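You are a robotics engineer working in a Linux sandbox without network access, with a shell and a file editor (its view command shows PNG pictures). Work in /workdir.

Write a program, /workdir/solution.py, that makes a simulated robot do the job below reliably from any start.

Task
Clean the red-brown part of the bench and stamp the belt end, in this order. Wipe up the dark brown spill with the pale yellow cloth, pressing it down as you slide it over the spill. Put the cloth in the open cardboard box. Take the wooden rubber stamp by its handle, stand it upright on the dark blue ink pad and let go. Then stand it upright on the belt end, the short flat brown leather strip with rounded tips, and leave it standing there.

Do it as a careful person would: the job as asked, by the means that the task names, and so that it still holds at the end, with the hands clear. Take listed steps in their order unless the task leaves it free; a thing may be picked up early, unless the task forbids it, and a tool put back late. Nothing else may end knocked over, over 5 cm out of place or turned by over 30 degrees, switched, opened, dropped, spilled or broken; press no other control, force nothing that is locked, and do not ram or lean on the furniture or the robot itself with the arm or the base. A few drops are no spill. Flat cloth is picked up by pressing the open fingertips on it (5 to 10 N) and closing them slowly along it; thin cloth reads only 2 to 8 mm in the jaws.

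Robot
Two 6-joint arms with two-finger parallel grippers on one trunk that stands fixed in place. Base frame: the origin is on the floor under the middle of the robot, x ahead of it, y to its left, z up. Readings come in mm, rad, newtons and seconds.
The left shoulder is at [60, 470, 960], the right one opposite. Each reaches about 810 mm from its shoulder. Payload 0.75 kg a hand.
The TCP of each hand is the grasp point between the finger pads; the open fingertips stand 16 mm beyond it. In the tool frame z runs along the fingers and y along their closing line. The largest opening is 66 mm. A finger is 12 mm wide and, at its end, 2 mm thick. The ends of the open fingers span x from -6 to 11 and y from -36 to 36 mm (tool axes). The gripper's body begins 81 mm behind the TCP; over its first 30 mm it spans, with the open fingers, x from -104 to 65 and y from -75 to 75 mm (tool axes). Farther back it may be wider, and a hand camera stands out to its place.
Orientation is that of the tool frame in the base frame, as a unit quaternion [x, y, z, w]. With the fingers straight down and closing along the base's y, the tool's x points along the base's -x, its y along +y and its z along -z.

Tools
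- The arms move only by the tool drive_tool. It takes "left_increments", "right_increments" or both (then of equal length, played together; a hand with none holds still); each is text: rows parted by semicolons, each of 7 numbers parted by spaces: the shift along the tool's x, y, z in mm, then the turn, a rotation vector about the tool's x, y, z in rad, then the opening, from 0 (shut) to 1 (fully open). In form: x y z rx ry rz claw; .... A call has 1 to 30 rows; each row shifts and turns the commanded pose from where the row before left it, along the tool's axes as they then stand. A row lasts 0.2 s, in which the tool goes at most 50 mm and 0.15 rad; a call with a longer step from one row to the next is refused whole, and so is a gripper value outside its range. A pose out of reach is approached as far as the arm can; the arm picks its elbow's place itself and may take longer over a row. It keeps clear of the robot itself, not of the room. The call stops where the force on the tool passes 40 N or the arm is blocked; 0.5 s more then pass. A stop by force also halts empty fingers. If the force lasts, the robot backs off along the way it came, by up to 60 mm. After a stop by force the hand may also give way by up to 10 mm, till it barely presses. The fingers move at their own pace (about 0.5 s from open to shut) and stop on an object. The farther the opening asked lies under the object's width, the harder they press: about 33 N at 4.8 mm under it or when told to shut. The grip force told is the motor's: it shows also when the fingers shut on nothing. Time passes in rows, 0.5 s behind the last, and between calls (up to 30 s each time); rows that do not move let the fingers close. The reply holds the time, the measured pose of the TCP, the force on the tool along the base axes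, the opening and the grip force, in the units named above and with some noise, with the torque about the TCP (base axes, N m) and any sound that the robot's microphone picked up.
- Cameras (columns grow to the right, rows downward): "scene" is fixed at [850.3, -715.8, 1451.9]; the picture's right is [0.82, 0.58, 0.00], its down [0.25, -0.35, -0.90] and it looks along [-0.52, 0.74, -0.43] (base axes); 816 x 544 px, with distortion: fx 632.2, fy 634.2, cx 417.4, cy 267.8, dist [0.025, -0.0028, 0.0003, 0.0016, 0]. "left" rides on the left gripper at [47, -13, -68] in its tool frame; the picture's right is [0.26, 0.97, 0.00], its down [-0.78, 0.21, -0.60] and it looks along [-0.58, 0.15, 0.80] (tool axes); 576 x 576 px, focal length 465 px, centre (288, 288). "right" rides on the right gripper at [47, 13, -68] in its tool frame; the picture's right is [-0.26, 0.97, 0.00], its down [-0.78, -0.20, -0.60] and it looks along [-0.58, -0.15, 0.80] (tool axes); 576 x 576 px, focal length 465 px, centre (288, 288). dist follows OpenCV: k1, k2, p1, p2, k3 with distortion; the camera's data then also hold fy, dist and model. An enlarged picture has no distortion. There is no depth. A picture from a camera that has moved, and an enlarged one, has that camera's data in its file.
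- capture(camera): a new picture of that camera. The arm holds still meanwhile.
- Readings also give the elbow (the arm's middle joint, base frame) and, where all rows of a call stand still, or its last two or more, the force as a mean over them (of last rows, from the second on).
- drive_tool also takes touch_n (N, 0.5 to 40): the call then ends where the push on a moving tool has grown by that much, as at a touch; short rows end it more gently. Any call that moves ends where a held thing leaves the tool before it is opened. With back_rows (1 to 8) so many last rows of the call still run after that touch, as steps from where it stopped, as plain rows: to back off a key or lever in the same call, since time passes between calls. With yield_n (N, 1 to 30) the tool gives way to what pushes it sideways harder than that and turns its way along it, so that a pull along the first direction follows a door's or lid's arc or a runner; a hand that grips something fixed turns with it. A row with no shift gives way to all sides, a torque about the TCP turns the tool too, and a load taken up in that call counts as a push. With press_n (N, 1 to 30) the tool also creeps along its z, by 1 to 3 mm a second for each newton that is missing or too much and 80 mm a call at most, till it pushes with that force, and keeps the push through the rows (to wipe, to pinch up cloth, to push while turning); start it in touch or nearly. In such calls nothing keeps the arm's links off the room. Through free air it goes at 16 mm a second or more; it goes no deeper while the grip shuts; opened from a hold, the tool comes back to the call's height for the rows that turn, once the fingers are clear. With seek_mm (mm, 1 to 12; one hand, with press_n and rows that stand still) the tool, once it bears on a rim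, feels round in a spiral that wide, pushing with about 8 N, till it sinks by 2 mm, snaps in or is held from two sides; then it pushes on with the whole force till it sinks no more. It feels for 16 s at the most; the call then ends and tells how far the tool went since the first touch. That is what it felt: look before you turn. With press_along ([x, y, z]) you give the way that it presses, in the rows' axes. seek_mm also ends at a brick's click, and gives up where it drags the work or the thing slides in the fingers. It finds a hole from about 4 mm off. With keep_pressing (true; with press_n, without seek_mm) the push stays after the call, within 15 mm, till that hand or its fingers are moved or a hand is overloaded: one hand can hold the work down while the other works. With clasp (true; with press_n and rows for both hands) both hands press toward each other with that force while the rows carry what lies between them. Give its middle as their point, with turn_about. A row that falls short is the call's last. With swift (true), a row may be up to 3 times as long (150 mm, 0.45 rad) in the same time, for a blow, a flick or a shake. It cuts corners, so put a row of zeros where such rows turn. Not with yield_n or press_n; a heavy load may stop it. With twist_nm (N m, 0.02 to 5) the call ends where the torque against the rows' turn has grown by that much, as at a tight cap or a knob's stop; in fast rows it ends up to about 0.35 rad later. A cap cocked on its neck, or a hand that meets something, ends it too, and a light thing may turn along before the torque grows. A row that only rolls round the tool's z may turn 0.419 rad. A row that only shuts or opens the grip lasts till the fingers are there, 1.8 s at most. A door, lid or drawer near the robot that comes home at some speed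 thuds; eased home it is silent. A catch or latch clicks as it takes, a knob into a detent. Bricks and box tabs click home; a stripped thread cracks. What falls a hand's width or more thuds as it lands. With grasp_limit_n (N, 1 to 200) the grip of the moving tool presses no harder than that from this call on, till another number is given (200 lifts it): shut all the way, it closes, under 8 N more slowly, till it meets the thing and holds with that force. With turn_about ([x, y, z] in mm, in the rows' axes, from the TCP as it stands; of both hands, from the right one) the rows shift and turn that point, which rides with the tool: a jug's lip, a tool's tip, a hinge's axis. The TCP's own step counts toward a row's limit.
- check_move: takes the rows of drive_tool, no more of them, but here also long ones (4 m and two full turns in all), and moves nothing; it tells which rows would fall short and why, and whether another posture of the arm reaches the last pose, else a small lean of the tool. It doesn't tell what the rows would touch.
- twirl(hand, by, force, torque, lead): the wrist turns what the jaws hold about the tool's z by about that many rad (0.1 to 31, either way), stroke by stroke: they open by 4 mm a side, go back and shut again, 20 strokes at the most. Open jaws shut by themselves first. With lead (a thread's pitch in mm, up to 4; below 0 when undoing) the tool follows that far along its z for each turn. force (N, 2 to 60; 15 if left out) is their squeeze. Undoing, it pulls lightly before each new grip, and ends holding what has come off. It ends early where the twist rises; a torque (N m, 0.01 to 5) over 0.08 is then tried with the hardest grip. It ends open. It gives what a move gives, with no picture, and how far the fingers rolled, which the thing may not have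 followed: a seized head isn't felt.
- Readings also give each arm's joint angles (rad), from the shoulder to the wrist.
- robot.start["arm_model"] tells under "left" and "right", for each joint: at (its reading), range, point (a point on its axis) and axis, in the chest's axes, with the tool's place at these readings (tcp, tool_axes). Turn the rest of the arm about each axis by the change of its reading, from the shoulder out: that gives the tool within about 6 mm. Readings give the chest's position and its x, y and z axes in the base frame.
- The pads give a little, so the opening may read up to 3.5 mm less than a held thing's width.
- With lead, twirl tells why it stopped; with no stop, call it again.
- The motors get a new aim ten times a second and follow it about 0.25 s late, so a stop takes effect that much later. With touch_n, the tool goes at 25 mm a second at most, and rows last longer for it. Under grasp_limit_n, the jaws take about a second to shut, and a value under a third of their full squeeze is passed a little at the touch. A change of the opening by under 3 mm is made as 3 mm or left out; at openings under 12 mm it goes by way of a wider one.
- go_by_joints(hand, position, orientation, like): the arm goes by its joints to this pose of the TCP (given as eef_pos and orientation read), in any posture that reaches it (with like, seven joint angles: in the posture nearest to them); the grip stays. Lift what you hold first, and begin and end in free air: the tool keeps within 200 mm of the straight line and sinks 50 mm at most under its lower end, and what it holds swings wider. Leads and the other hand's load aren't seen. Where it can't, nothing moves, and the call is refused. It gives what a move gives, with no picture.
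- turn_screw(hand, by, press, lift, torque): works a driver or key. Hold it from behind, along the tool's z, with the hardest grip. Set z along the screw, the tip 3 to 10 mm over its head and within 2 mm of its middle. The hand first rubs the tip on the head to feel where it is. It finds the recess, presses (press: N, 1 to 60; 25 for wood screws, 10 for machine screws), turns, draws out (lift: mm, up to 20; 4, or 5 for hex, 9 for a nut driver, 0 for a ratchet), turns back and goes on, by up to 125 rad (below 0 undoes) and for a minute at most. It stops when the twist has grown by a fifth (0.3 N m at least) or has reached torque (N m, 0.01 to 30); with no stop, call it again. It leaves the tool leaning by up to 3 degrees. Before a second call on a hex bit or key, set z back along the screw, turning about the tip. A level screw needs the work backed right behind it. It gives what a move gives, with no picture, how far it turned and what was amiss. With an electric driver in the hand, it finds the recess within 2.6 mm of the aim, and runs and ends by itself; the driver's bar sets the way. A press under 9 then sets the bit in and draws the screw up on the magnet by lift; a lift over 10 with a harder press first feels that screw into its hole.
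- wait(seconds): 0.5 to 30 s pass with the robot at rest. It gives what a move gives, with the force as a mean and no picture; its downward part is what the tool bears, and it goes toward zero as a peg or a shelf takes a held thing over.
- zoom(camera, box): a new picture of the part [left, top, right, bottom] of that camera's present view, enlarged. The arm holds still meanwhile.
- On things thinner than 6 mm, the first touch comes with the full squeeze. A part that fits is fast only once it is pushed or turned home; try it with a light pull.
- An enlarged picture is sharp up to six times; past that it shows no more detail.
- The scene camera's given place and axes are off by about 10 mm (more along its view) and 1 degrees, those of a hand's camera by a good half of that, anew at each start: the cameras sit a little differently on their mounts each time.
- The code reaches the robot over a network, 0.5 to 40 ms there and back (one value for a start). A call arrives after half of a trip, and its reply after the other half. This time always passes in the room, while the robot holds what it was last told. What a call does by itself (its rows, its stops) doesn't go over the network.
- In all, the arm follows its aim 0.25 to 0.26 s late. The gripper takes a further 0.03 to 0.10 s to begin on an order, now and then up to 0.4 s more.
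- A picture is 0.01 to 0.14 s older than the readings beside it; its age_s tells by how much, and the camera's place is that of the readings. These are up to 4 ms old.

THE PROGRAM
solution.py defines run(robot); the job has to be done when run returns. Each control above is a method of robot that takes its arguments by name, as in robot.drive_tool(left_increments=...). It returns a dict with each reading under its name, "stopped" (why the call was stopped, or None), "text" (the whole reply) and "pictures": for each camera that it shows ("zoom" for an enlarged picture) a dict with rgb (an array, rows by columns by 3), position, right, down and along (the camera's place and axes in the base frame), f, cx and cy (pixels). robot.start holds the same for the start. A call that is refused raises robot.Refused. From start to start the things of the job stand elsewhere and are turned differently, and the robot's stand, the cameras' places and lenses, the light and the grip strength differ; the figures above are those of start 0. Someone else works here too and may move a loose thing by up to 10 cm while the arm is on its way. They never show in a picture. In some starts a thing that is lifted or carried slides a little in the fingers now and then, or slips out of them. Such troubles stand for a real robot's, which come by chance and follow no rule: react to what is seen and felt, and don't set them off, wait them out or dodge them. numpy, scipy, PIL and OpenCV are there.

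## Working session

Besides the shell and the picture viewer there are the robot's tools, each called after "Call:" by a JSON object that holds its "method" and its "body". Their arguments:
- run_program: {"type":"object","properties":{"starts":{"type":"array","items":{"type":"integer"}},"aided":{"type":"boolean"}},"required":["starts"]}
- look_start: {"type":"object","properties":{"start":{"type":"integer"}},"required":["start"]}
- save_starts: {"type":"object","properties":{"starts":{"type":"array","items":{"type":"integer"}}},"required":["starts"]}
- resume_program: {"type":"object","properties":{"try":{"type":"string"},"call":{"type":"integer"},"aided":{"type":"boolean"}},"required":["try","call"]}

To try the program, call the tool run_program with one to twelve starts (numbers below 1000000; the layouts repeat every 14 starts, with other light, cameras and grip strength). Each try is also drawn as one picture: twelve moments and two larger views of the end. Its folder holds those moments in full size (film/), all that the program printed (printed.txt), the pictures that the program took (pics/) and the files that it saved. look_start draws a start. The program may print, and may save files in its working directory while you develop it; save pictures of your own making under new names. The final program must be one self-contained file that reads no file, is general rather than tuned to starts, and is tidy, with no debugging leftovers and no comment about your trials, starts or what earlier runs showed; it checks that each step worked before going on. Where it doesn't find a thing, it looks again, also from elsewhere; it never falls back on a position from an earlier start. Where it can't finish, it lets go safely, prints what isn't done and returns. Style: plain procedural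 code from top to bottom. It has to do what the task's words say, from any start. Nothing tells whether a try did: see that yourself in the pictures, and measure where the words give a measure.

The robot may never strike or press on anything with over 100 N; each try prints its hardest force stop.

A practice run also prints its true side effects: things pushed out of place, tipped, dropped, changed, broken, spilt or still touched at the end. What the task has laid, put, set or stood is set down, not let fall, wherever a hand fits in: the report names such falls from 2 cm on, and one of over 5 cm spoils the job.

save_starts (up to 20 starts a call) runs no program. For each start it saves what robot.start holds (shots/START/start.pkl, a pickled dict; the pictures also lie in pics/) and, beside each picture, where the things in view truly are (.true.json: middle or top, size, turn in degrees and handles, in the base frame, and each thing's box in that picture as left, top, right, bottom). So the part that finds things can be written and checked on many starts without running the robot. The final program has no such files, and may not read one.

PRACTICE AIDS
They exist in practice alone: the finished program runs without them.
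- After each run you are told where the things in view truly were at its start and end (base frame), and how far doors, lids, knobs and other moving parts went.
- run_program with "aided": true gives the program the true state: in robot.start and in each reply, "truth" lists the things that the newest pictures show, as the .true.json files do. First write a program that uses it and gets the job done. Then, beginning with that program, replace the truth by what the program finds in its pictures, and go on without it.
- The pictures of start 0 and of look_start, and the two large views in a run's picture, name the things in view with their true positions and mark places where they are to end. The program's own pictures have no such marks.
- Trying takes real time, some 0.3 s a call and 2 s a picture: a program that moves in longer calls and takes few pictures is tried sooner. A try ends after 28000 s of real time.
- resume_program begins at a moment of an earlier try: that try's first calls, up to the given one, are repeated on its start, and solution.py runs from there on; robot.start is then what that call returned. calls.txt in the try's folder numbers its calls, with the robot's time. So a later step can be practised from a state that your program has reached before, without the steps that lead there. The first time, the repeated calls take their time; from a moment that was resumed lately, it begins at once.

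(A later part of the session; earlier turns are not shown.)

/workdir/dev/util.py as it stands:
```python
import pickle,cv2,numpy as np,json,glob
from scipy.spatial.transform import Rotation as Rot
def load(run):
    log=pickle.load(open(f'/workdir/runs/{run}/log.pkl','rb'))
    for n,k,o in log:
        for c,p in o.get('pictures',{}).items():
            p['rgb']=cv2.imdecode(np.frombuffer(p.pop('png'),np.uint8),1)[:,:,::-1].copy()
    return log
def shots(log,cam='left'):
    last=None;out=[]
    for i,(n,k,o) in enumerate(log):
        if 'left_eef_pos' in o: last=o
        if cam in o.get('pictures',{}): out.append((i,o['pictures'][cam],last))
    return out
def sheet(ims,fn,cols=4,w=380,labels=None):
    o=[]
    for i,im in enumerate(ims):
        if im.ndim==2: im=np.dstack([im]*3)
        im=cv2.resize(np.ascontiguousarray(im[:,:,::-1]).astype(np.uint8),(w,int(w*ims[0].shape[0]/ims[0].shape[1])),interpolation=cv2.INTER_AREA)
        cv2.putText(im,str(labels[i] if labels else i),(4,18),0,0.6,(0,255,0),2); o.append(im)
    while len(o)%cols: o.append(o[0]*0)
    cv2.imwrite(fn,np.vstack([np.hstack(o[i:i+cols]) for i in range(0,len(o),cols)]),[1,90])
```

Call:
{"method": "run_program", "body": {"starts": [439590,194798,542080,565545,748715,813751,740051,132065,110652,691366,66862,31675]}}

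```text
start 439590: the program ran to its end; ended at 134 s after 70 calls; force stops 0; side effects: none; picture: runs/034_start439590/film.png
truly, at the start (base frame, mm): polishing cloth middle [701.0, 259.0, 886.0], its own corners [[600.0, 256.0, 886.0], [702.0, 163.0, 886.0], [798.0, 261.0, 888.0], [697.0, 354.0, 886.0]], 100% lying open; offcut box middle [515.0, -28.0, 920.0], turned 33.0 degrees; rubber stamp middle [549.0, 356.0, 924.0], turned -73.0 degrees; ink pad middle [432.0, 125.0, 892.0], turned -35.0 degrees; belt end blank middle [325.0, 113.0, 887.0], turned -45.0 degrees
truly, at the end (base frame, mm): polishing cloth middle [514.0, -38.0, 907.0], its own corners [[493.0, -49.0, 891.0], [536.0, -59.0, 892.0], [543.0, 6.0, 893.0], [482.0, -19.0, 892.0]], 27% lying open; offcut box middle [515.0, -28.0, 920.0], turned 32.0 degrees; rubber stamp middle [549.0, 356.0, 924.0], turned -73.0 degrees; ink pad middle [432.0, 125.0, 892.0], turned -35.0 degrees; belt end blank middle [325.0, 113.0, 887.0], turned -45.0 degrees
truly, parts that move: sanding drum turns from 0 (shut) to 360 (open) degrees: 0 at the start, 0 to 0 on the way, 0 at the end; rotary tool switch slides from 0 (shut) to 7 (open) mm: 0 at the start, 0 to 0 on the way, 0 at the end
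Stopped: test build ends here. Not done: stand the stamp on the ink pad; stand the stamp on the belt end.

start 194798: the program ran to its end; ended at 124 s after 71 calls; force stops 0; side effects: none; picture: runs/034_start194798/film.png
truly, at the start (base frame, mm): polishing cloth middle [701.0, 259.0, 886.0], its own corners [[600.0, 256.0, 886.0], [702.0, 163.0, 886.0], [798.0, 261.0, 888.0], [697.0, 354.0, 886.0]], 100% lying open; offcut box middle [489.0, -6.0, 920.0], turned -103.0 degrees; rubber stamp middle [503.0, 394.0, 924.0], turned -25.0 degrees; ink pad middle [373.0, 225.0, 892.0], turned -72.0 degrees; belt end blank middle [325.0, 113.0, 887.0], turned -45.0 degrees
truly, at the end (base frame, mm): polishing cloth middle [493.0, -5.0, 902.0], its own corners [[463.0, 73.0, 892.0], [479.0, -10.0, 890.0], [504.0, -70.0, 892.0], [500.0, 34.0, 890.0]], 36% lying open; offcut box middle [489.0, -6.0, 920.0], turned -103.0 degrees; rubber stamp middle [503.0, 394.0, 924.0], turned -25.0 degrees; ink pad middle [373.0, 225.0, 892.0], turned -72.0 degrees; belt end blank middle [325.0, 113.0, 887.0], turned -45.0 degrees; small leather offcut middle [468.0, 43.0, 890.0], turned -104.0 degrees
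truly, parts that move: sanding drum turns from 0 (shut) to 360 (open) degrees: 0 at the start, 0 to 0 on the way, 0 at the end; rotary tool switch slides from 0 (shut) to 7 (open) mm: 0 at the start, 0 to 0 on the way, 0 at the end
Stopped: test build ends here. Not done: stand the stamp on the ink pad; stand the stamp on the belt end.

start 542080: the program ran to its end; ended at 135 s after 70 calls; force stops 0; side effects: none; picture: runs/034_start542080/film.png
truly, at the start (base frame, mm): polishing cloth middle [736.0, 224.0, 886.0], its own corners [[636.0, 221.0, 886.0], [737.0, 128.0, 886.0], [833.0, 226.0, 888.0], [732.0, 319.0, 886.0]], 100% lying open; offcut box middle [536.0, -48.0, 920.0], turned 6.0 degrees; rubber stamp middle [542.0, 310.0, 924.0], turned 172.0 degrees; ink pad middle [452.0, 128.0, 892.0], turned 24.0 degrees; belt end blank middle [361.0, 78.0, 887.0], turned -45.0 degrees
truly, at the end (base frame, mm): polishing cloth middle [543.0, -54.0, 901.0], its own corners [[475.0, -40.0, 895.0], [561.0, -93.0, 892.0], [588.0, -37.0, 892.0], [513.0, -58.0, 890.0]], 36% lying open; offcut box middle [536.0, -48.0, 920.0], turned 6.0 degrees; rubber stamp middle [542.0, 310.0, 924.0], turned 172.0 degrees; ink pad middle [452.0, 128.0, 892.0], turned 24.0 degrees; belt end blank middle [361.0, 78.0, 887.0], turned -45.0 degrees
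truly, parts that move: sanding drum turns from 0 (shut) to 360 (open) degrees: 0 at the start, 0 to 0 on the way, 0 at the end; rotary tool switch slides from 0 (shut) to 7 (open) mm: 0 at the start, 0 to 0 on the way, 0 at the end
Stopped: test build ends here. Not done: stand the stamp on the ink pad; stand the stamp on the belt end.

start 565545: the program ran to its end; ended at 129 s after 71 calls; force stops 0; side effects: none; picture: runs/034_start565545/film.png
truly, at the start (base frame, mm): polishing cloth middle [701.0, 259.0, 886.0], its own corners [[600.0, 256.0, 886.0], [702.0, 163.0, 886.0], [798.0, 261.0, 888.0], [697.0, 354.0, 886.0]], 100% lying open; offcut box middle [466.0, -12.0, 920.0], turned 35.0 degrees; rubber stamp middle [576.0, 348.0, 924.0], turned 41.0 degrees; ink pad middle [392.0, 206.0, 892.0], turned -70.0 degrees; belt end blank middle [325.0, 113.0, 887.0], turned -45.0 degrees; small leather offcut middle [486.0, 40.0, 890.0], turned 31.0 degrees
truly, at the end (base frame, mm): polishing cloth middle [460.0, -28.0, 907.0], its own corners [[410.0, -18.0, 892.0], [459.0, -32.0, 890.0], [508.0, 9.0, 893.0], [449.0, -24.0, 890.0]], 31% lying open; offcut box middle [466.0, -12.0, 920.0], turned 35.0 degrees; rubber stamp middle [576.0, 348.0, 924.0], turned 41.0 degrees; ink pad middle [392.0, 206.0, 892.0], turned -70.0 degrees; belt end blank middle [325.0, 113.0, 887.0], turned -45.0 degrees; small leather offcut middle [486.0, 40.0, 890.0], turned 31.0 degrees
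truly, parts that move: sanding drum turns from 0 (shut) to 360 (open) degrees: 0 at the start, 0 to 0 on the way, 0 at the end; rotary tool switch slides from 0 (shut) to 7 (open) mm: 0 at the start, 0 to 0 on the way, 0 at the end
Stopped: test build ends here. Not done: stand the stamp on the ink pad; stand the stamp on the belt end.

start 748715: the program ran to its end; ended at 132 s after 71 calls; force stops 0; side effects: none; picture: runs/034_start748715/film.png
truly, at the start (base frame, mm): polishing cloth middle [701.0, 259.0, 886.0], its own corners [[600.0, 256.0, 886.0], [702.0, 163.0, 886.0], [798.0, 261.0, 888.0], [697.0, 354.0, 886.0]], 100% lying open; offcut box middle [523.0, -23.0, 920.0], turned -125.0 degrees; rubber stamp middle [506.0, 342.0, 924.0], turned -166.0 degrees; ink pad middle [409.0, 283.0, 892.0], turned 142.0 degrees; belt end blank middle [325.0, 113.0, 887.0], turned -45.0 degrees; small leather offcut middle [523.0, 31.0, 890.0], turned -127.0 degrees
truly, at the end (base frame, mm): polishing cloth middle [521.0, -24.0, 908.0], its own corners [[530.0, 43.0, 892.0], [533.0, -29.0, 900.0], [480.0, -49.0, 892.0], [548.0, 6.0, 891.0]], 29% lying open; offcut box middle [523.0, -23.0, 920.0], turned -126.0 degrees; rubber stamp middle [506.0, 342.0, 924.0], turned -166.0 degrees; ink pad middle [409.0, 283.0, 892.0], turned 142.0 degrees; belt end blank middle [325.0, 113.0, 887.0], turned -45.0 degrees
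truly, parts that move: sanding drum turns from 0 (shut) to 360 (open) degrees: 0 at the start, 0 to 0 on the way, 0 at the end; rotary tool switch slides from 0 (shut) to 7 (open) mm: 0 at the start, 0 to 0 on the way, 0 at the end
Stopped: test build ends here. Not done: stand the stamp on the ink pad; stand the stamp on the belt end.

start 813751: the program ran to its end; ended at 129 s after 71 calls; force stops 0; side effects: none; picture: runs/034_start813751/film.png
truly, at the start (base frame, mm): polishing cloth middle [701.0, 259.0, 886.0], its own corners [[600.0, 256.0, 886.0], [702.0, 163.0, 886.0], [798.0, 261.0, 888.0], [697.0, 354.0, 886.0]], 100% lying open; offcut box middle [466.0, -12.0, 920.0], turned 35.0 degrees; rubber stamp middle [576.0, 348.0, 924.0], turned 41.0 degrees; ink pad middle [392.0, 206.0, 892.0], turned -70.0 degrees; belt end blank middle [325.0, 113.0, 887.0], turned -45.0 degrees
truly, at the end (base frame, mm): polishing cloth middle [468.0, -27.0, 907.0], its own corners [[396.0, -4.0, 892.0], [461.0, -46.0, 894.0], [543.0, -14.0, 892.0], [445.0, -41.0, 892.0]], 36% lying open; offcut box middle [466.0, -12.0, 920.0], turned 35.0 degrees; rubber stamp middle [576.0, 348.0, 924.0], turned 41.0 degrees; ink pad middle [392.0, 206.0, 892.0], turned -70.0 degrees; belt end blank middle [325.0, 113.0, 887.0], turned -45.0 degrees
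truly, parts that move: sanding drum turns from 0 (shut) to 360 (open) degrees: 0 at the start, 0 to 0 on the way, 0 at the end; rotary tool switch slides from 0 (shut) to 7 (open) mm: 0 at the start, 0 to 0 on the way, 0 at the end
Stopped: test build ends here. Not done: stand the stamp on the ink pad; stand the stamp on the belt end.

start 740051: the program ran to its end; ended at 223 s after 129 calls; force stops 0; side effects: none; picture: runs/034_start740051/film.png
truly, at the start (base frame, mm): polishing cloth middle [701.0, 259.0, 886.0], its own corners [[600.0, 256.0, 886.0], [702.0, 163.0, 886.0], [798.0, 261.0, 888.0], [697.0, 354.0, 886.0]], 100% lying open; offcut box middle [555.0, -33.0, 920.0], turned -146.0 degrees; rubber stamp middle [538.0, 332.0, 924.0], turned 43.0 degrees; ink pad middle [422.0, 286.0, 892.0], turned 89.0 degrees; belt end blank middle [325.0, 113.0, 887.0], turned -45.0 degrees
truly, at the end (base frame, mm): polishing cloth middle [572.0, -50.0, 907.0], its own corners [[592.0, -45.0, 892.0], [544.0, -24.0, 899.0], [585.0, -37.0, 901.0], [572.0, -53.0, 893.0]], 19% lying open; offcut box middle [555.0, -33.0, 920.0], turned -146.0 degrees; rubber stamp middle [538.0, 332.0, 924.0], turned 43.0 degrees; ink pad middle [422.0, 286.0, 892.0], turned 89.0 degrees; belt end blank middle [325.0, 113.0, 887.0], turned -45.0 degrees
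truly, parts that move: sanding drum turns from 0 (shut) to 360 (open) degrees: 0 at the start, 0 to 0 on the way, 0 at the end; rotary tool switch slides from 0 (shut) to 7 (open) mm: 0 at the start, 0 to 0 on the way, 0 at the end
#83 STOPPED stopped in row 7 (left hand): the held thing left the tool; the commanded pose is now the measured one [1.3, -1.2, 2.0]
Stopped: test build ends here. Not done: stand the stamp on the ink pad; stand the stamp on the belt end.

start 132065: the program ran to its end; ended at 135 s after 74 calls; force stops 0; side effects: none; picture: runs/034_start132065/film.png
truly, at the start (base frame, mm): polishing cloth middle [701.0, 259.0, 886.0], its own corners [[600.0, 256.0, 886.0], [702.0, 163.0, 886.0], [798.0, 261.0, 888.0], [697.0, 354.0, 886.0]], 100% lying open; offcut box middle [549.0, -21.0, 920.0], turned 38.0 degrees; rubber stamp middle [576.0, 297.0, 924.0], turned 156.0 degrees; ink pad middle [445.0, 124.0, 892.0], turned -56.0 degrees; belt end blank middle [325.0, 113.0, 887.0], turned -45.0 degrees
truly, at the end (base frame, mm): polishing cloth middle [544.0, -31.0, 909.0], its own corners [[501.0, -18.0, 892.0], [587.0, -46.0, 890.0], [558.0, -16.0, 900.0], [519.0, 9.0, 890.0]], 32% lying open; offcut box middle [549.0, -21.0, 920.0], turned 38.0 degrees; rubber stamp middle [576.0, 297.0, 924.0], turned 156.0 degrees; ink pad middle [445.0, 124.0, 892.0], turned -56.0 degrees; belt end blank middle [325.0, 113.0, 887.0], turned -45.0 degrees
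truly, parts that move: sanding drum turns from 0 (shut) to 360 (open) degrees: 0 at the start, 0 to 0 on the way, 0 at the end; rotary tool switch slides from 0 (shut) to 7 (open) mm: 0 at the start, 0 to 0 on the way, 0 at the end
Stopped: test build ends here. Not done: stand the stamp on the ink pad; stand the stamp on the belt end.

start 110652: the program ran to its end; ended at 126 s after 72 calls; force stops 0; side effects: none; picture: runs/034_start110652/film.png
truly, at the start (base frame, mm): polishing cloth middle [701.0, 259.0, 886.0], its own corners [[600.0, 256.0, 886.0], [702.0, 163.0, 886.0], [798.0, 261.0, 888.0], [697.0, 354.0, 886.0]], 100% lying open; offcut box middle [484.0, -34.0, 920.0], turned 40.0 degrees; rubber stamp middle [605.0, 343.0, 924.0], turned -66.0 degrees; ink pad middle [417.0, 266.0, 892.0], turned 86.0 degrees; belt end blank middle [325.0, 113.0, 887.0], turned -45.0 degrees
truly, at the end (base frame, mm): polishing cloth middle [479.0, -51.0, 906.0], its own corners [[439.0, -59.0, 892.0], [510.0, -73.0, 896.0], [507.0, -24.0, 892.0], [464.0, -90.0, 892.0]], 27% lying open; offcut box middle [484.0, -34.0, 920.0], turned 40.0 degrees; rubber stamp middle [605.0, 343.0, 924.0], turned -66.0 degrees; ink pad middle [417.0, 266.0, 892.0], turned 85.0 degrees; belt end blank middle [325.0, 113.0, 887.0], turned -45.0 degrees
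truly, parts that move: rotary tool switch slides from 0 (shut) to 7 (open) mm: 0 at the start, 0 to 0 on the way, 0 at the end
Stopped: test build ends here. Not done: stand the stamp on the ink pad; stand the stamp on the belt end.

start 691366: the program ran to its end; ended at 130 s after 71 calls; force stops 0; side effects: none; picture: runs/034_start691366/film.png
truly, at the start (base frame, mm): polishing cloth middle [701.0, 259.0, 886.0], its own corners [[600.0, 256.0, 886.0], [702.0, 163.0, 886.0], [798.0, 261.0, 888.0], [697.0, 354.0, 886.0]], 100% lying open; offcut box middle [515.0, -28.0, 920.0], turned 33.0 degrees; rubber stamp middle [549.0, 356.0, 924.0], turned -73.0 degrees; ink pad middle [432.0, 125.0, 892.0], turned -35.0 degrees; belt end blank middle [325.0, 113.0, 887.0], turned -45.0 degrees
truly, at the end (base frame, mm): polishing cloth middle [507.0, -31.0, 910.0], its own corners [[441.0, -16.0, 892.0], [520.0, -52.0, 902.0], [556.0, -6.0, 890.0], [488.0, -21.0, 892.0]], 29% lying open; offcut box middle [515.0, -28.0, 920.0], turned 33.0 degrees; rubber stamp middle [549.0, 356.0, 924.0], turned -73.0 degrees; ink pad middle [432.0, 125.0, 892.0], turned -35.0 degrees; belt end blank middle [325.0, 113.0, 887.0], turned -45.0 degrees
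truly, parts that move: sanding drum turns from 0 (shut) to 360 (open) degrees: 0 at the start, 0 to 0 on the way, 0 at the end; rotary tool switch slides from 0 (shut) to 7 (open) mm: 0 at the start, 0 to 0 on the way, 0 at the end
Stopped: test build ends here. Not done: stand the stamp on the ink pad; stand the stamp on the belt end.

start 66862: the program ran to its end; ended at 213 s after 143 calls; force stops 0; side effects: none; picture: runs/034_start66862/film.png
truly, at the start (base frame, mm): polishing cloth middle [736.0, 224.0, 886.0], its own corners [[636.0, 221.0, 886.0], [737.0, 128.0, 886.0], [833.0, 226.0, 888.0], [732.0, 319.0, 886.0]], 100% lying open; offcut box middle [605.0, -55.0, 920.0], turned 55.0 degrees; rubber stamp middle [547.0, 354.0, 924.0], turned -154.0 degrees; ink pad middle [441.0, 130.0, 892.0], turned -35.0 degrees; belt end blank middle [361.0, 78.0, 887.0], turned -45.0 degrees
truly, at the end (base frame, mm): polishing cloth middle [607.0, -52.0, 902.0], its own corners [[644.0, 19.0, 892.0], [570.0, -35.0, 892.0], [631.0, -113.0, 897.0], [634.0, -31.0, 891.0]], 41% lying open; offcut box middle [605.0, -55.0, 920.0], turned 55.0 degrees; rubber stamp middle [547.0, 354.0, 924.0], turned -154.0 degrees; ink pad middle [441.0, 130.0, 892.0], turned -35.0 degrees; belt end blank middle [361.0, 78.0, 887.0], turned -45.0 degrees
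truly, parts that move: sanding drum turns from 0 (shut) to 360 (open) degrees: 0 at the start, 0 to 0 on the way, 0 at the end; rotary tool switch slides from 0 (shut) to 7 (open) mm: 0 at the start, 0 to 0 on the way, 0 at the end
Stopped: not found: cloth. Not done: put the cloth in the box; stand the stamp on the ink pad; stand the stamp on the belt end.

start 31675: the program ran to its end; ended at 136 s after 71 calls; force stops 0; side effects: none; picture: runs/034_start31675/film.png
truly, at the start (base frame, mm): polishing cloth middle [701.0, 259.0, 886.0], its own corners [[600.0, 256.0, 886.0], [702.0, 163.0, 886.0], [798.0, 261.0, 888.0], [697.0, 354.0, 886.0]], 100% lying open; offcut box middle [510.0, -6.0, 920.0], turned -109.0 degrees; rubber stamp middle [564.0, 316.0, 924.0], turned -73.0 degrees; ink pad middle [394.0, 258.0, 892.0], turned -69.0 degrees; belt end blank middle [325.0, 113.0, 887.0], turned -45.0 degrees; small leather offcut middle [465.0, -39.0, 890.0], turned -108.0 degrees
truly, at the end (base frame, mm): polishing cloth middle [520.0, 0.0, 909.0], its own corners [[566.0, 47.0, 901.0], [525.0, 34.0, 890.0], [478.0, -18.0, 891.0], [518.0, 5.0, 891.0]], 29% lying open; offcut box middle [510.0, -6.0, 920.0], turned -110.0 degrees; rubber stamp middle [564.0, 316.0, 924.0], turned -73.0 degrees; ink pad middle [394.0, 258.0, 892.0], turned -69.0 degrees; belt end blank middle [325.0, 113.0, 887.0], turned -45.0 degrees; small leather offcut middle [495.0, 45.0, 890.0], turned -111.0 degrees
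truly, parts that move: sanding drum turns from 0 (shut) to 360 (open) degrees: 0 at the start, 0 to 0 on the way, 0 at the end; rotary tool switch slides from 0 (shut) to 7 (open) mm: 0 at the start, 0 to 0 on the way, 0 at the end
Stopped: test build ends here. Not done: stand the stamp on the ink pad; stand the stamp on the belt end.
```

```bash
cd /workdir/dev; cut -c1-170 ../runs/034_start740051/notes.txt; echo; cut -c1-150 ../runs/034_start66862/notes.txt | tail -12; grep -h "in box" ../runs/034_start*/notes.txt | cut -c1-60
cat > t45.py <<'EOF'
import sys,glob,cv2,numpy as np
from util import sheet
import re
ims=[];lab=[]
for d in sorted(glob.glob(f'../runs/{sys.argv[2]}_start*')):
    P=sorted(glob.glob(d+'/pics/*.png')); k=[i for i,p in enumerate(P) if 'scene' in p and not p.split('/')[-1].startswith('000')][-1]
    Z=[p for p in P[k:] if 'zoom' in p]; L=[p for p in P[k:] if 'left' in p]
    crop=lambda z:(lambda im:cv2.resize(im[:,(im.shape[1]-im.shape[0])//2:][:,:im.shape[0]],(400,400)))(cv2.imread(z)[:,:,::-1])
    ims+=[crop(Z[0]),np.ascontiguousarray(cv2.imread(L[0])[:400,90:490,::-1])]; lab+=[d.split('start')[1]]*2
sheet(ims,sys.argv[1],6,260,lab)
EOF
python t45.py a.jpg 034
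```

```text
#21 t21 draped 0 | w 66.0 0.1 F [17.8, -9.4, 7.9] 
#21 t21 patch cloth [707.37, 256.41, 885.21] 20101.87 1.0 | w 66.0 0.1 F [17.8, -9.4, 7.9] 
#21 t21 patch spill [533.48, 218.33, 885.21] 1685.73 1.0 | w 66.0 0.1 F [17.8, -9.4, 7.9] 
#21 t21 survey 885.21 [541.93, 329.55, 885.21] [557.63, -33.9, 885.21] [425.23, 284.38, 885.21] [327.73, 113.09, 885.21] [707.37, 256.41, 885.21] [533.48, 218.33, 885.21]
#24 t37 draped 0 | w 66.0 0.0 F [-21.3, 7.4, -7.4] 
#24 t37 patch cloth [707.07, 256.58, 885.21] 20145.45 1.0 | w 66.0 0.0 F [-21.3, 7.4, -7.4] 
#24 t37 locate cloth [-0.3, 0.17, 0.0] [0.0, 0.0, 0.0] | w 66.0 0.0 F [-21.3, 7.4, -7.4] 
#24 t37 plan 11.71 27.19 [708.0, 256.0, 887.21] lean 36 yaw -18 | w 66.0 0.0 F [-21.3, 7.4, -7.4] 
#32 t56 pinched [4.42, 0.88, 3.42] | w 2.2 13.0 F [9.5, -2.7, 12.2] 
#33 t59 wipe option 16 11.1 22.74 | w 2.2 13.1 F [-2.3, 0.9, -10.6] 
#33 t59 plan -8.1 22.74 lean 9 yaw 62 | w 2.2 13.1 F [-2.3, 0.9, -10.6] 
#40 t83 wiped 0.32 [7.92, -3.12, -0.73] | w 2.2 13.1 F [20.0, -10.2, 14.3] 
#42 t85 wipe option 16 15.09 21.65 | w 2.2 13.2 F [-23.2, 10.8, -12.5] 
#42 t85 plan -4.11 21.65 lean 24 yaw 32 | w 2.2 13.2 F [-23.2, 10.8, -12.5] 
#49 t107 wiped 2.02 [9.76, 5.69, 1.91] | w 2.2 13.1 F [-7.2, 14.6, 13.2] 
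#55 t114 left 1.0 0 | w 2.2 13.5 F [-19.8, 4.4, -11.6] 
#55 t114 plan 61.73 18.32 [[561.95, -40.45, 959.21], [561.95, -40.45, 959.21]] lean 45 yaw 36 | w 2.2 13.5 F [-19.8, 4.4, -11.6] 
#58 t120 box kept 0.98 | w 2.2 12.9 F [-17.0, 17.7, -5.6] 
#60 t124 down [0.16, -0.98, 0.33] [-1.23, 3.28, 85.73] | w 2.2 13.2 F [5.1, -7.3, 7.2] 
#62 t125 swept [0.47, 0.21, -0.78] | w 2.2 13.1 F [-13.9, 14.0, -2.6] 
#69 t135 draped 0 | w 66.0 0.1 F [16.2, -18.5, 9.0] 
#69 t135 patch cloth [501.92, 56.8, 885.21] 1779.41 1.0 | w 66.0 0.1 F [16.2, -18.5, 9.0] 
#69 t135 in box 0.02 [501.92, 56.8, 885.21] | w 66.0 0.1 F [16.2, -18.5, 9.0] 
#72 t137 draped 1 | w 66.0 0.1 F [-6.4, 5.3, -2.2] 
#72 t137 patch cloth [465.6, 61.87, 885.21] 3925.08 0.98 | w 66.0 0.1 F [-6.4, 5.3, -2.2] 
#72 t137 locate cloth [-36.32, 5.06, 0.0] [0.0, 0.0, 0.0] | w 66.0 0.1 F [-6.4, 5.3, -2.2] 
#75 t140 draped 0 | w 66.0 0.0 F [8.9, -9.3, -0.3] 
#75 t140 patch cloth [464.67, 60.05, 885.21] 4200.94 1.0 | w 66.0 0.0 F [8.9, -9.3, -0.3] 
#75 t140 locate cloth [-0.93, -1.82, 0.0] [0.0, 0.0, 0.0] | w 66.0 0.0 F [8.9, -9.3, -0.3] 
#75 t140 plan 3.54 34.65 [464.0, 60.0, 887.21] lean 9 yaw -45 | w 66.0 0.0 F [8.9, -9.3, -0.3] 
#83 STOPPED stopped in row 7 (left hand): the held thing left the tool; the commanded pose is now the measured one [1.3, -1.2, 2.0]
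#83 t152 pinched [-1.24, -3.46, -0.99] | w 36.1 0.1 F [1.3, -1.2, 2.0] stopped in row 7 (left hand): the held thing left the tool; 
#84 t155 plan 61.71 18.35 [[561.74, -40.57, 959.21], [561.74, -40.57, 959.21]] lean 45 yaw 37 | w 7.9 4.6 F [-0.3, 0.4, -8.9] 
#87 t161 box kept 0.98 | w 3.7 33.0 F [-16.0, 17.5, -6.3] 
#89 t165 down [-0.44, -1.77, 0.33] [-1.21, 3.3, 85.72] | w 3.7 32.8 F [1.5, -3.8, 5.6] 
#91 t166 swept [2.17, 1.84, 3.54] | w 3.7 33.2 F [19.2, -18.5, 0.2] 
#98 t176 draped 0 | w 66.0 0.0 F [16.8, -18.2, 8.0] 
#98 t176 patch cloth [492.68, 34.41, 885.21] 2588.9 0.9 | w 66.0 0.0 F [16.8, -18.2, 8.0] 
#98 t176 in box 0.01 [492.68, 34.41, 885.21] | w 66.0 0.0 F [16.8, -18.2, 8.0] 
#101 t179 draped 0 | w 66.0 0.0 F [-16.5, 17.5, -11.1] 
#101 t179 patch cloth [470.75, 29.01, 885.21] 4145.13 1.0 | w 66.0 0.0 F [-16.5, 17.5, -11.1] 
#101 t179 locate cloth [-21.93, -5.4, 0.0] [0.0, 0.0, 0.0] | w 66.0 0.0 F [-16.5, 17.5, -11.1] 
#104 t182 draped 0 | w 66.0 0.1 F [-17.2, 17.2, -11.8] 
#104 t182 patch cloth [469.26, 27.73, 885.21] 4240.71 0.96 | w 66.0 0.1 F [-17.2, 17.2, -11.8] 
#104 t182 locate cloth [-1.49, -1.28, 0.0] [0.0, 0.0, 0.0] | w 66.0 0.1 F [-17.2, 17.2, -11.8] 
#104 t182 plan 8.97 23.21 [462.0, 36.0, 887.21] lean 15 yaw -47 | w 66.0 0.1 F [-17.2, 17.2, -11.8] 
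#112 t196 pinched [4.41, -1.72, 0.98] | w 5.1 32.6 F [9.4, -9.7, 14.0] 
#113 t199 plan 61.79 18.33 [[562.23, -40.34, 959.21], [562.23, -40.34, 959.21]] lean 45 yaw 37 | w 4.8 32.9 F [-2.1, 0.6, -9.7] 
#116 t205 box kept 0.99 | w 4.6 33.3 F [-15.7, 18.4, -5.7] 
#118 t209 down [-0.6, -1.58, 2.25] [-1.22, 3.29, 85.73] | w 4.6 33.3 F [5.6, -7.2, 6.7] 
#120 t210 swept [0.8, 0.2, -1.08] | w 4.6 32.8 F [11.2, -9.9, 4.3] 
#127 t220 draped 0 | w 66.0 0.1 F [14.4, -15.7, 7.1] 
#127 t220 in box 0.11 None | w 66.0 0.1 F [14.4, -15.7, 7.1] 

#63 t123 swept [1.14, 2.53, 1.46] | w 2.2 11.4 F [-22.9, 19.4, -2.2] 
#70 t131 draped 0 | w 66.1 0.1 F [17.7, -3.7, -10.0] 
#70 t131 in box 0.0 None | w 66.1 0.1 F [17.7, -3.7, -10.0] 
#73 t135 draped 0 | w 66.1 0.1 F [17.3, -4.0, -10.5] 
#73 t135 in box 0.0 None | w 66.1 0.1 F [17.3, -4.0, -10.5] 
#76 t138 draped 0 | w 66.1 0.1 F [17.4, -4.3, -9.6] 
#76 t138 in box 0.0 None | w 66.1 0.1 F [17.4, -4.3, -9.6] 
#79 t142 draped 0 | w 66.1 0.1 F [10.0, -4.1, -7.1] 
#79 t142 locate cloth None None | w 66.1 0.1 F [10.0, -4.1, -7.1] 
#100 t166 draped 0 | w 66.1 0.0 F [13.3, -7.7, 6.5] 
#121 t187 draped 0 | w 66.1 0.0 F [15.4, -5.1, 7.2] 
#142 t211 draped 0 | w 66.1 0.0 F [11.2, -8.9, 6.2] 
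#70 t124 in box 0.08 None | w 65.9 0.0 F [13.0, -17.4, 7.0] 
#72 t132 in box 0.12 None | w 65.9 0.1 F [6.2, -5.6, -3.1] 
#69 t121 in box 0.19 None | w 66.0 0.0 F [12.7, -15.8, 11.4]
#69 t133 in box 0.09 None | w 66.0 0.1 F [15.4, -18.9, 9.8] 
#68 t131 in box 0.13 None | w 66.1 0.1 F [11.4, -13.0, 3.6] 
#68 t132 in box 0.14 None | w 66.0 0.1 F [6.9, -7.0, -3.4] 
#69 t127 in box 0.11 None | w 66.0 0.0 F [14.5, -18.6, 11.4]
#70 t131 in box 0.0 None | w 66.1 0.1 F [17.7, -3.7, -10.0] 
#73 t135 in box 0.0 None | w 66.1 0.1 F [17.3, -4.0, -10.5] 
#76 t138 in box 0.0 None | w 66.1 0.1 F [17.4, -4.3, -9.6] 
#69 t127 in box 0.1 None | w 65.8 0.0 F [13.1, -15.9, 6.7] 
#69 t135 in box 0.02 [501.92, 56.8, 885.21] | w 66.0 0.1 F [
#98 t176 in box 0.01 [492.68, 34.41, 885.21] | w 66.0 0.0 F 
#127 t220 in box 0.11 None | w 66.0 0.1 F [14.4, -15.7, 7.1]
#69 t130 in box 0.12 None | w 66.1 0.1 F [14.6, -17.3, 6.6] 
#69 t127 in box 0.12 None | w 66.0 0.0 F [8.7, -10.8, 2.7] 
```

View /workdir/dev/a.jpg

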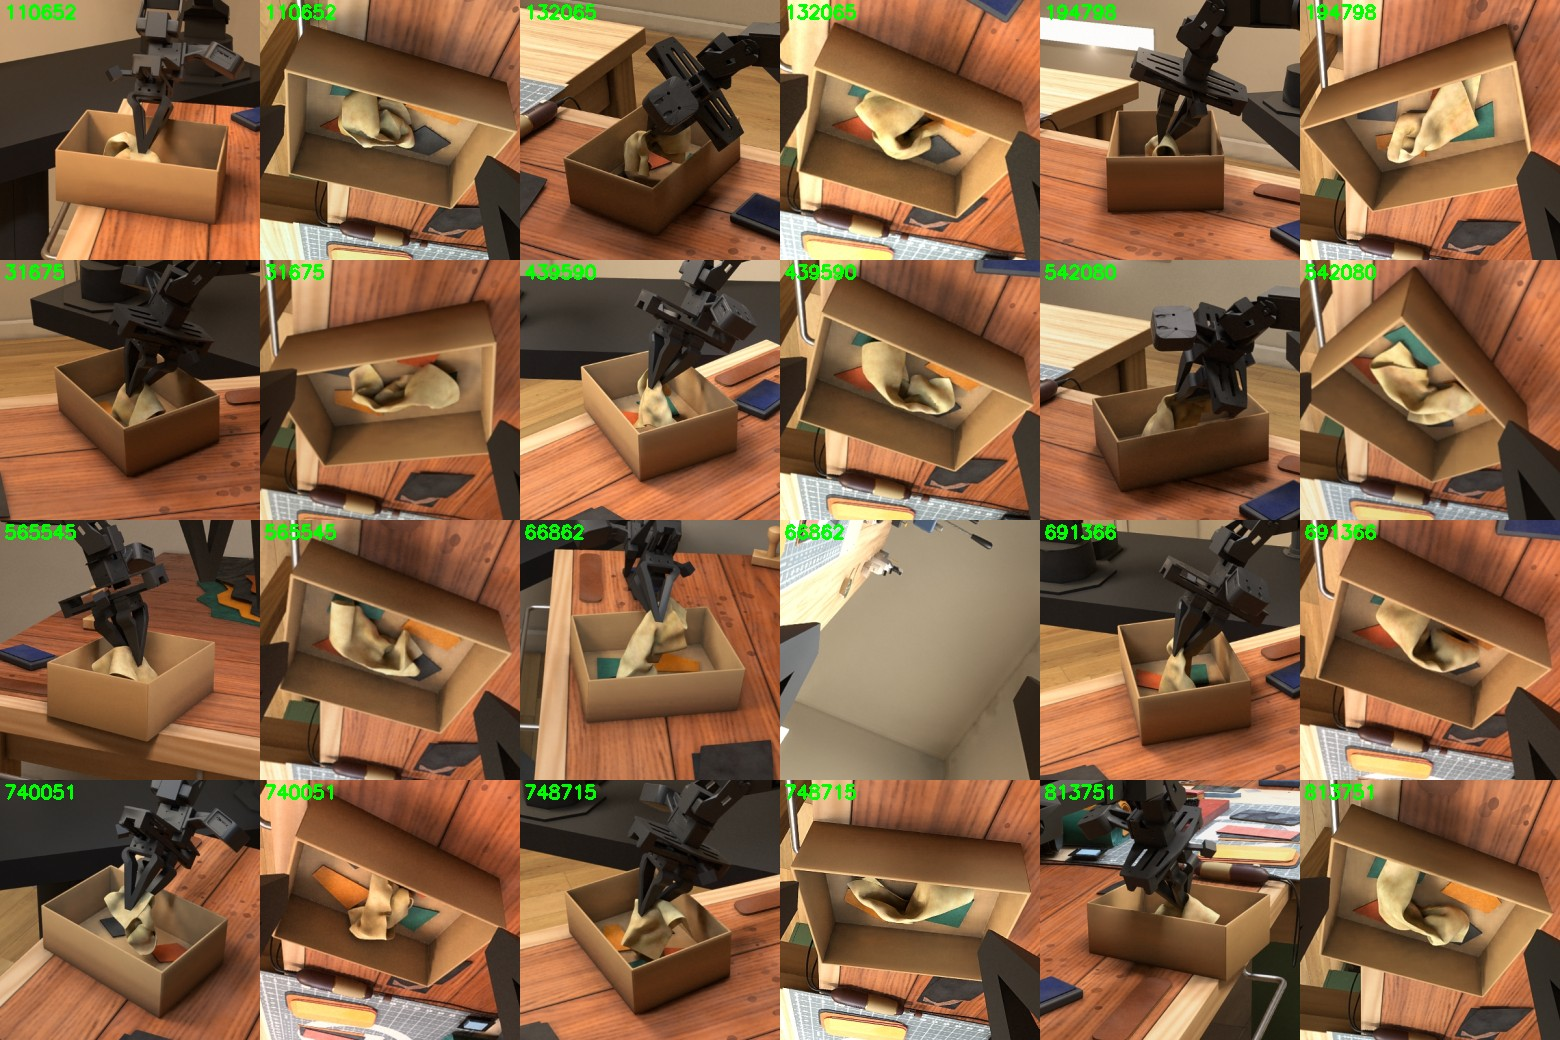

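```bash
cd /workdir/dev; cat > t46.py <<'EOF'
from off import *
for run,a,b in [('034_start66862',55,82),('033_start66862',55,72)]:
    L=load(run); print(run)
    for i,(n,k,o) in enumerate(L):
        if a<=i<=b and n=='drive_tool':
            R=Rot.from_quat(o['left_orientation']).as_matrix()
            print(i,k['left_increments'].count(';')+1,o['left_eef_pos'],'lean %.0f'%np.degrees(np.arccos(-R[2,2])),o['left_joint angles'],(o['stopped'] or '')[:50])
L=load('034_start740051'); S=[(i,p['rgb']) for i,(n,k,o) in enumerate(L) for p in o.get('pictures',{}).values() if 58<=i<=104]
sheet([cv2.resize(s[1],(400,400)) for s in S],'a.jpg',5,310,[s[0] for s in S])
EOF
python t46.py
```

```text
034_start66862
55 22 [587.3, -41.1, 1145.8] lean 92 [0.773, 0.681, 0.0, 0.942, -2.995, 0.082, 1.614] 
58 12 [602.9, -48.1, 1041.8] lean 71 [0.756, 0.831, 0.0, 0.78, -3.056, -0.29, 1.648] 
59 10 [602.8, -52.0, 1011.9] lean 67 [0.757, 0.885, 0.0, 0.733, -3.049, -0.358, 1.641] 
60 4 [604.1, -51.4, 1002.9] lean 65 [0.756, 0.902, 0.0, 0.712, -3.063, -0.386, 1.656] 
61 3 [605.3, -50.1, 996.8] lean 64 [0.752, 0.913, 0.0, 0.705, -3.054, -0.4, 1.644] 
63 1 [606.1, -50.4, 994.3] lean 64 [0.752, 0.922, 0.0, 0.689, -3.06, -0.412, 1.655] 
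65 5 [606.1, -50.4, 994.1] lean 64 [0.752, 0.922, 0.0, 0.689, -3.056, -0.412, 1.651] 
66 7 [607.8, -41.1, 1101.3] lean 85 [0.745, 0.764, 0.0, 0.864, -2.489, -0.03, 1.079] 
67 5 [607.6, -41.0, 1106.3] lean 86 [0.745, 0.763, 0.0, 0.86, -2.395, -0.028, 0.99] 
68 17 [605.0, -40.9, 1107.7] lean 86 [0.749, 0.75, 0.0, 0.876, -2.37, -0.021, 0.977] 
71 13 [603.0, -39.8, 1107.6] lean 86 [0.75, 0.738, 0.0, 0.895, -2.363, -0.021, 0.976] 
74 22 [601.3, -38.6, 1108.1] lean 85 [0.75, 0.73, 0.0, 0.909, -2.342, -0.019, 0.963] 
77 17 [598.5, -37.7, 1108.2] lean 85 [0.754, 0.717, 0.0, 0.929, -2.344, -0.012, 0.972] 
80 22 [592.0, -32.7, 1115.4] lean 85 [0.757, 0.675, 0.0, 0.977, -2.33, -0.002, 0.97] 
033_start66862
55 14 [613.9, -17.4, 1112.4] lean 80 [0.707, 0.714, 0.0, 0.86, 0.328, 0.18, -0.339] 
58 11 [618.9, -10.9, 988.6] lean 62 [0.698, 0.843, 0.0, 0.833, 0.126, 0.396, -0.136] 
59 3 [613.8, -16.2, 974.1] lean 61 [0.707, 0.852, 0.0, 0.862, 0.143, 0.36, -0.148] 
61 9 [577.7, -69.7, 976.9] lean 62 [0.822, 0.909, 0.0, 0.747, -0.145, 0.412, 0.168] 
63 5 [577.9, -69.6, 977.0] lean 62 [0.822, 0.909, 0.0, 0.747, -0.15, 0.412, 0.168] 
64 7 [575.0, -68.4, 1088.8] lean 80 [0.824, 0.754, 0.0, 0.871, -0.49, 0.129, 0.527] 
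65 5 [574.9, -68.7, 1089.2] lean 81 [0.824, 0.754, 0.0, 0.869, -0.48, 0.127, 0.511] 
66 10 [458.5, 67.5, 1076.1] lean 27 [0.803, 0.429, 0.0, 0.99, -0.037, 1.251, 0.07] 
70 11 [311.8, 337.6, 1181.0] lean 1 [0.497, -0.162, 0.0, 1.34, -0.021, 1.981, 0.03] 
```

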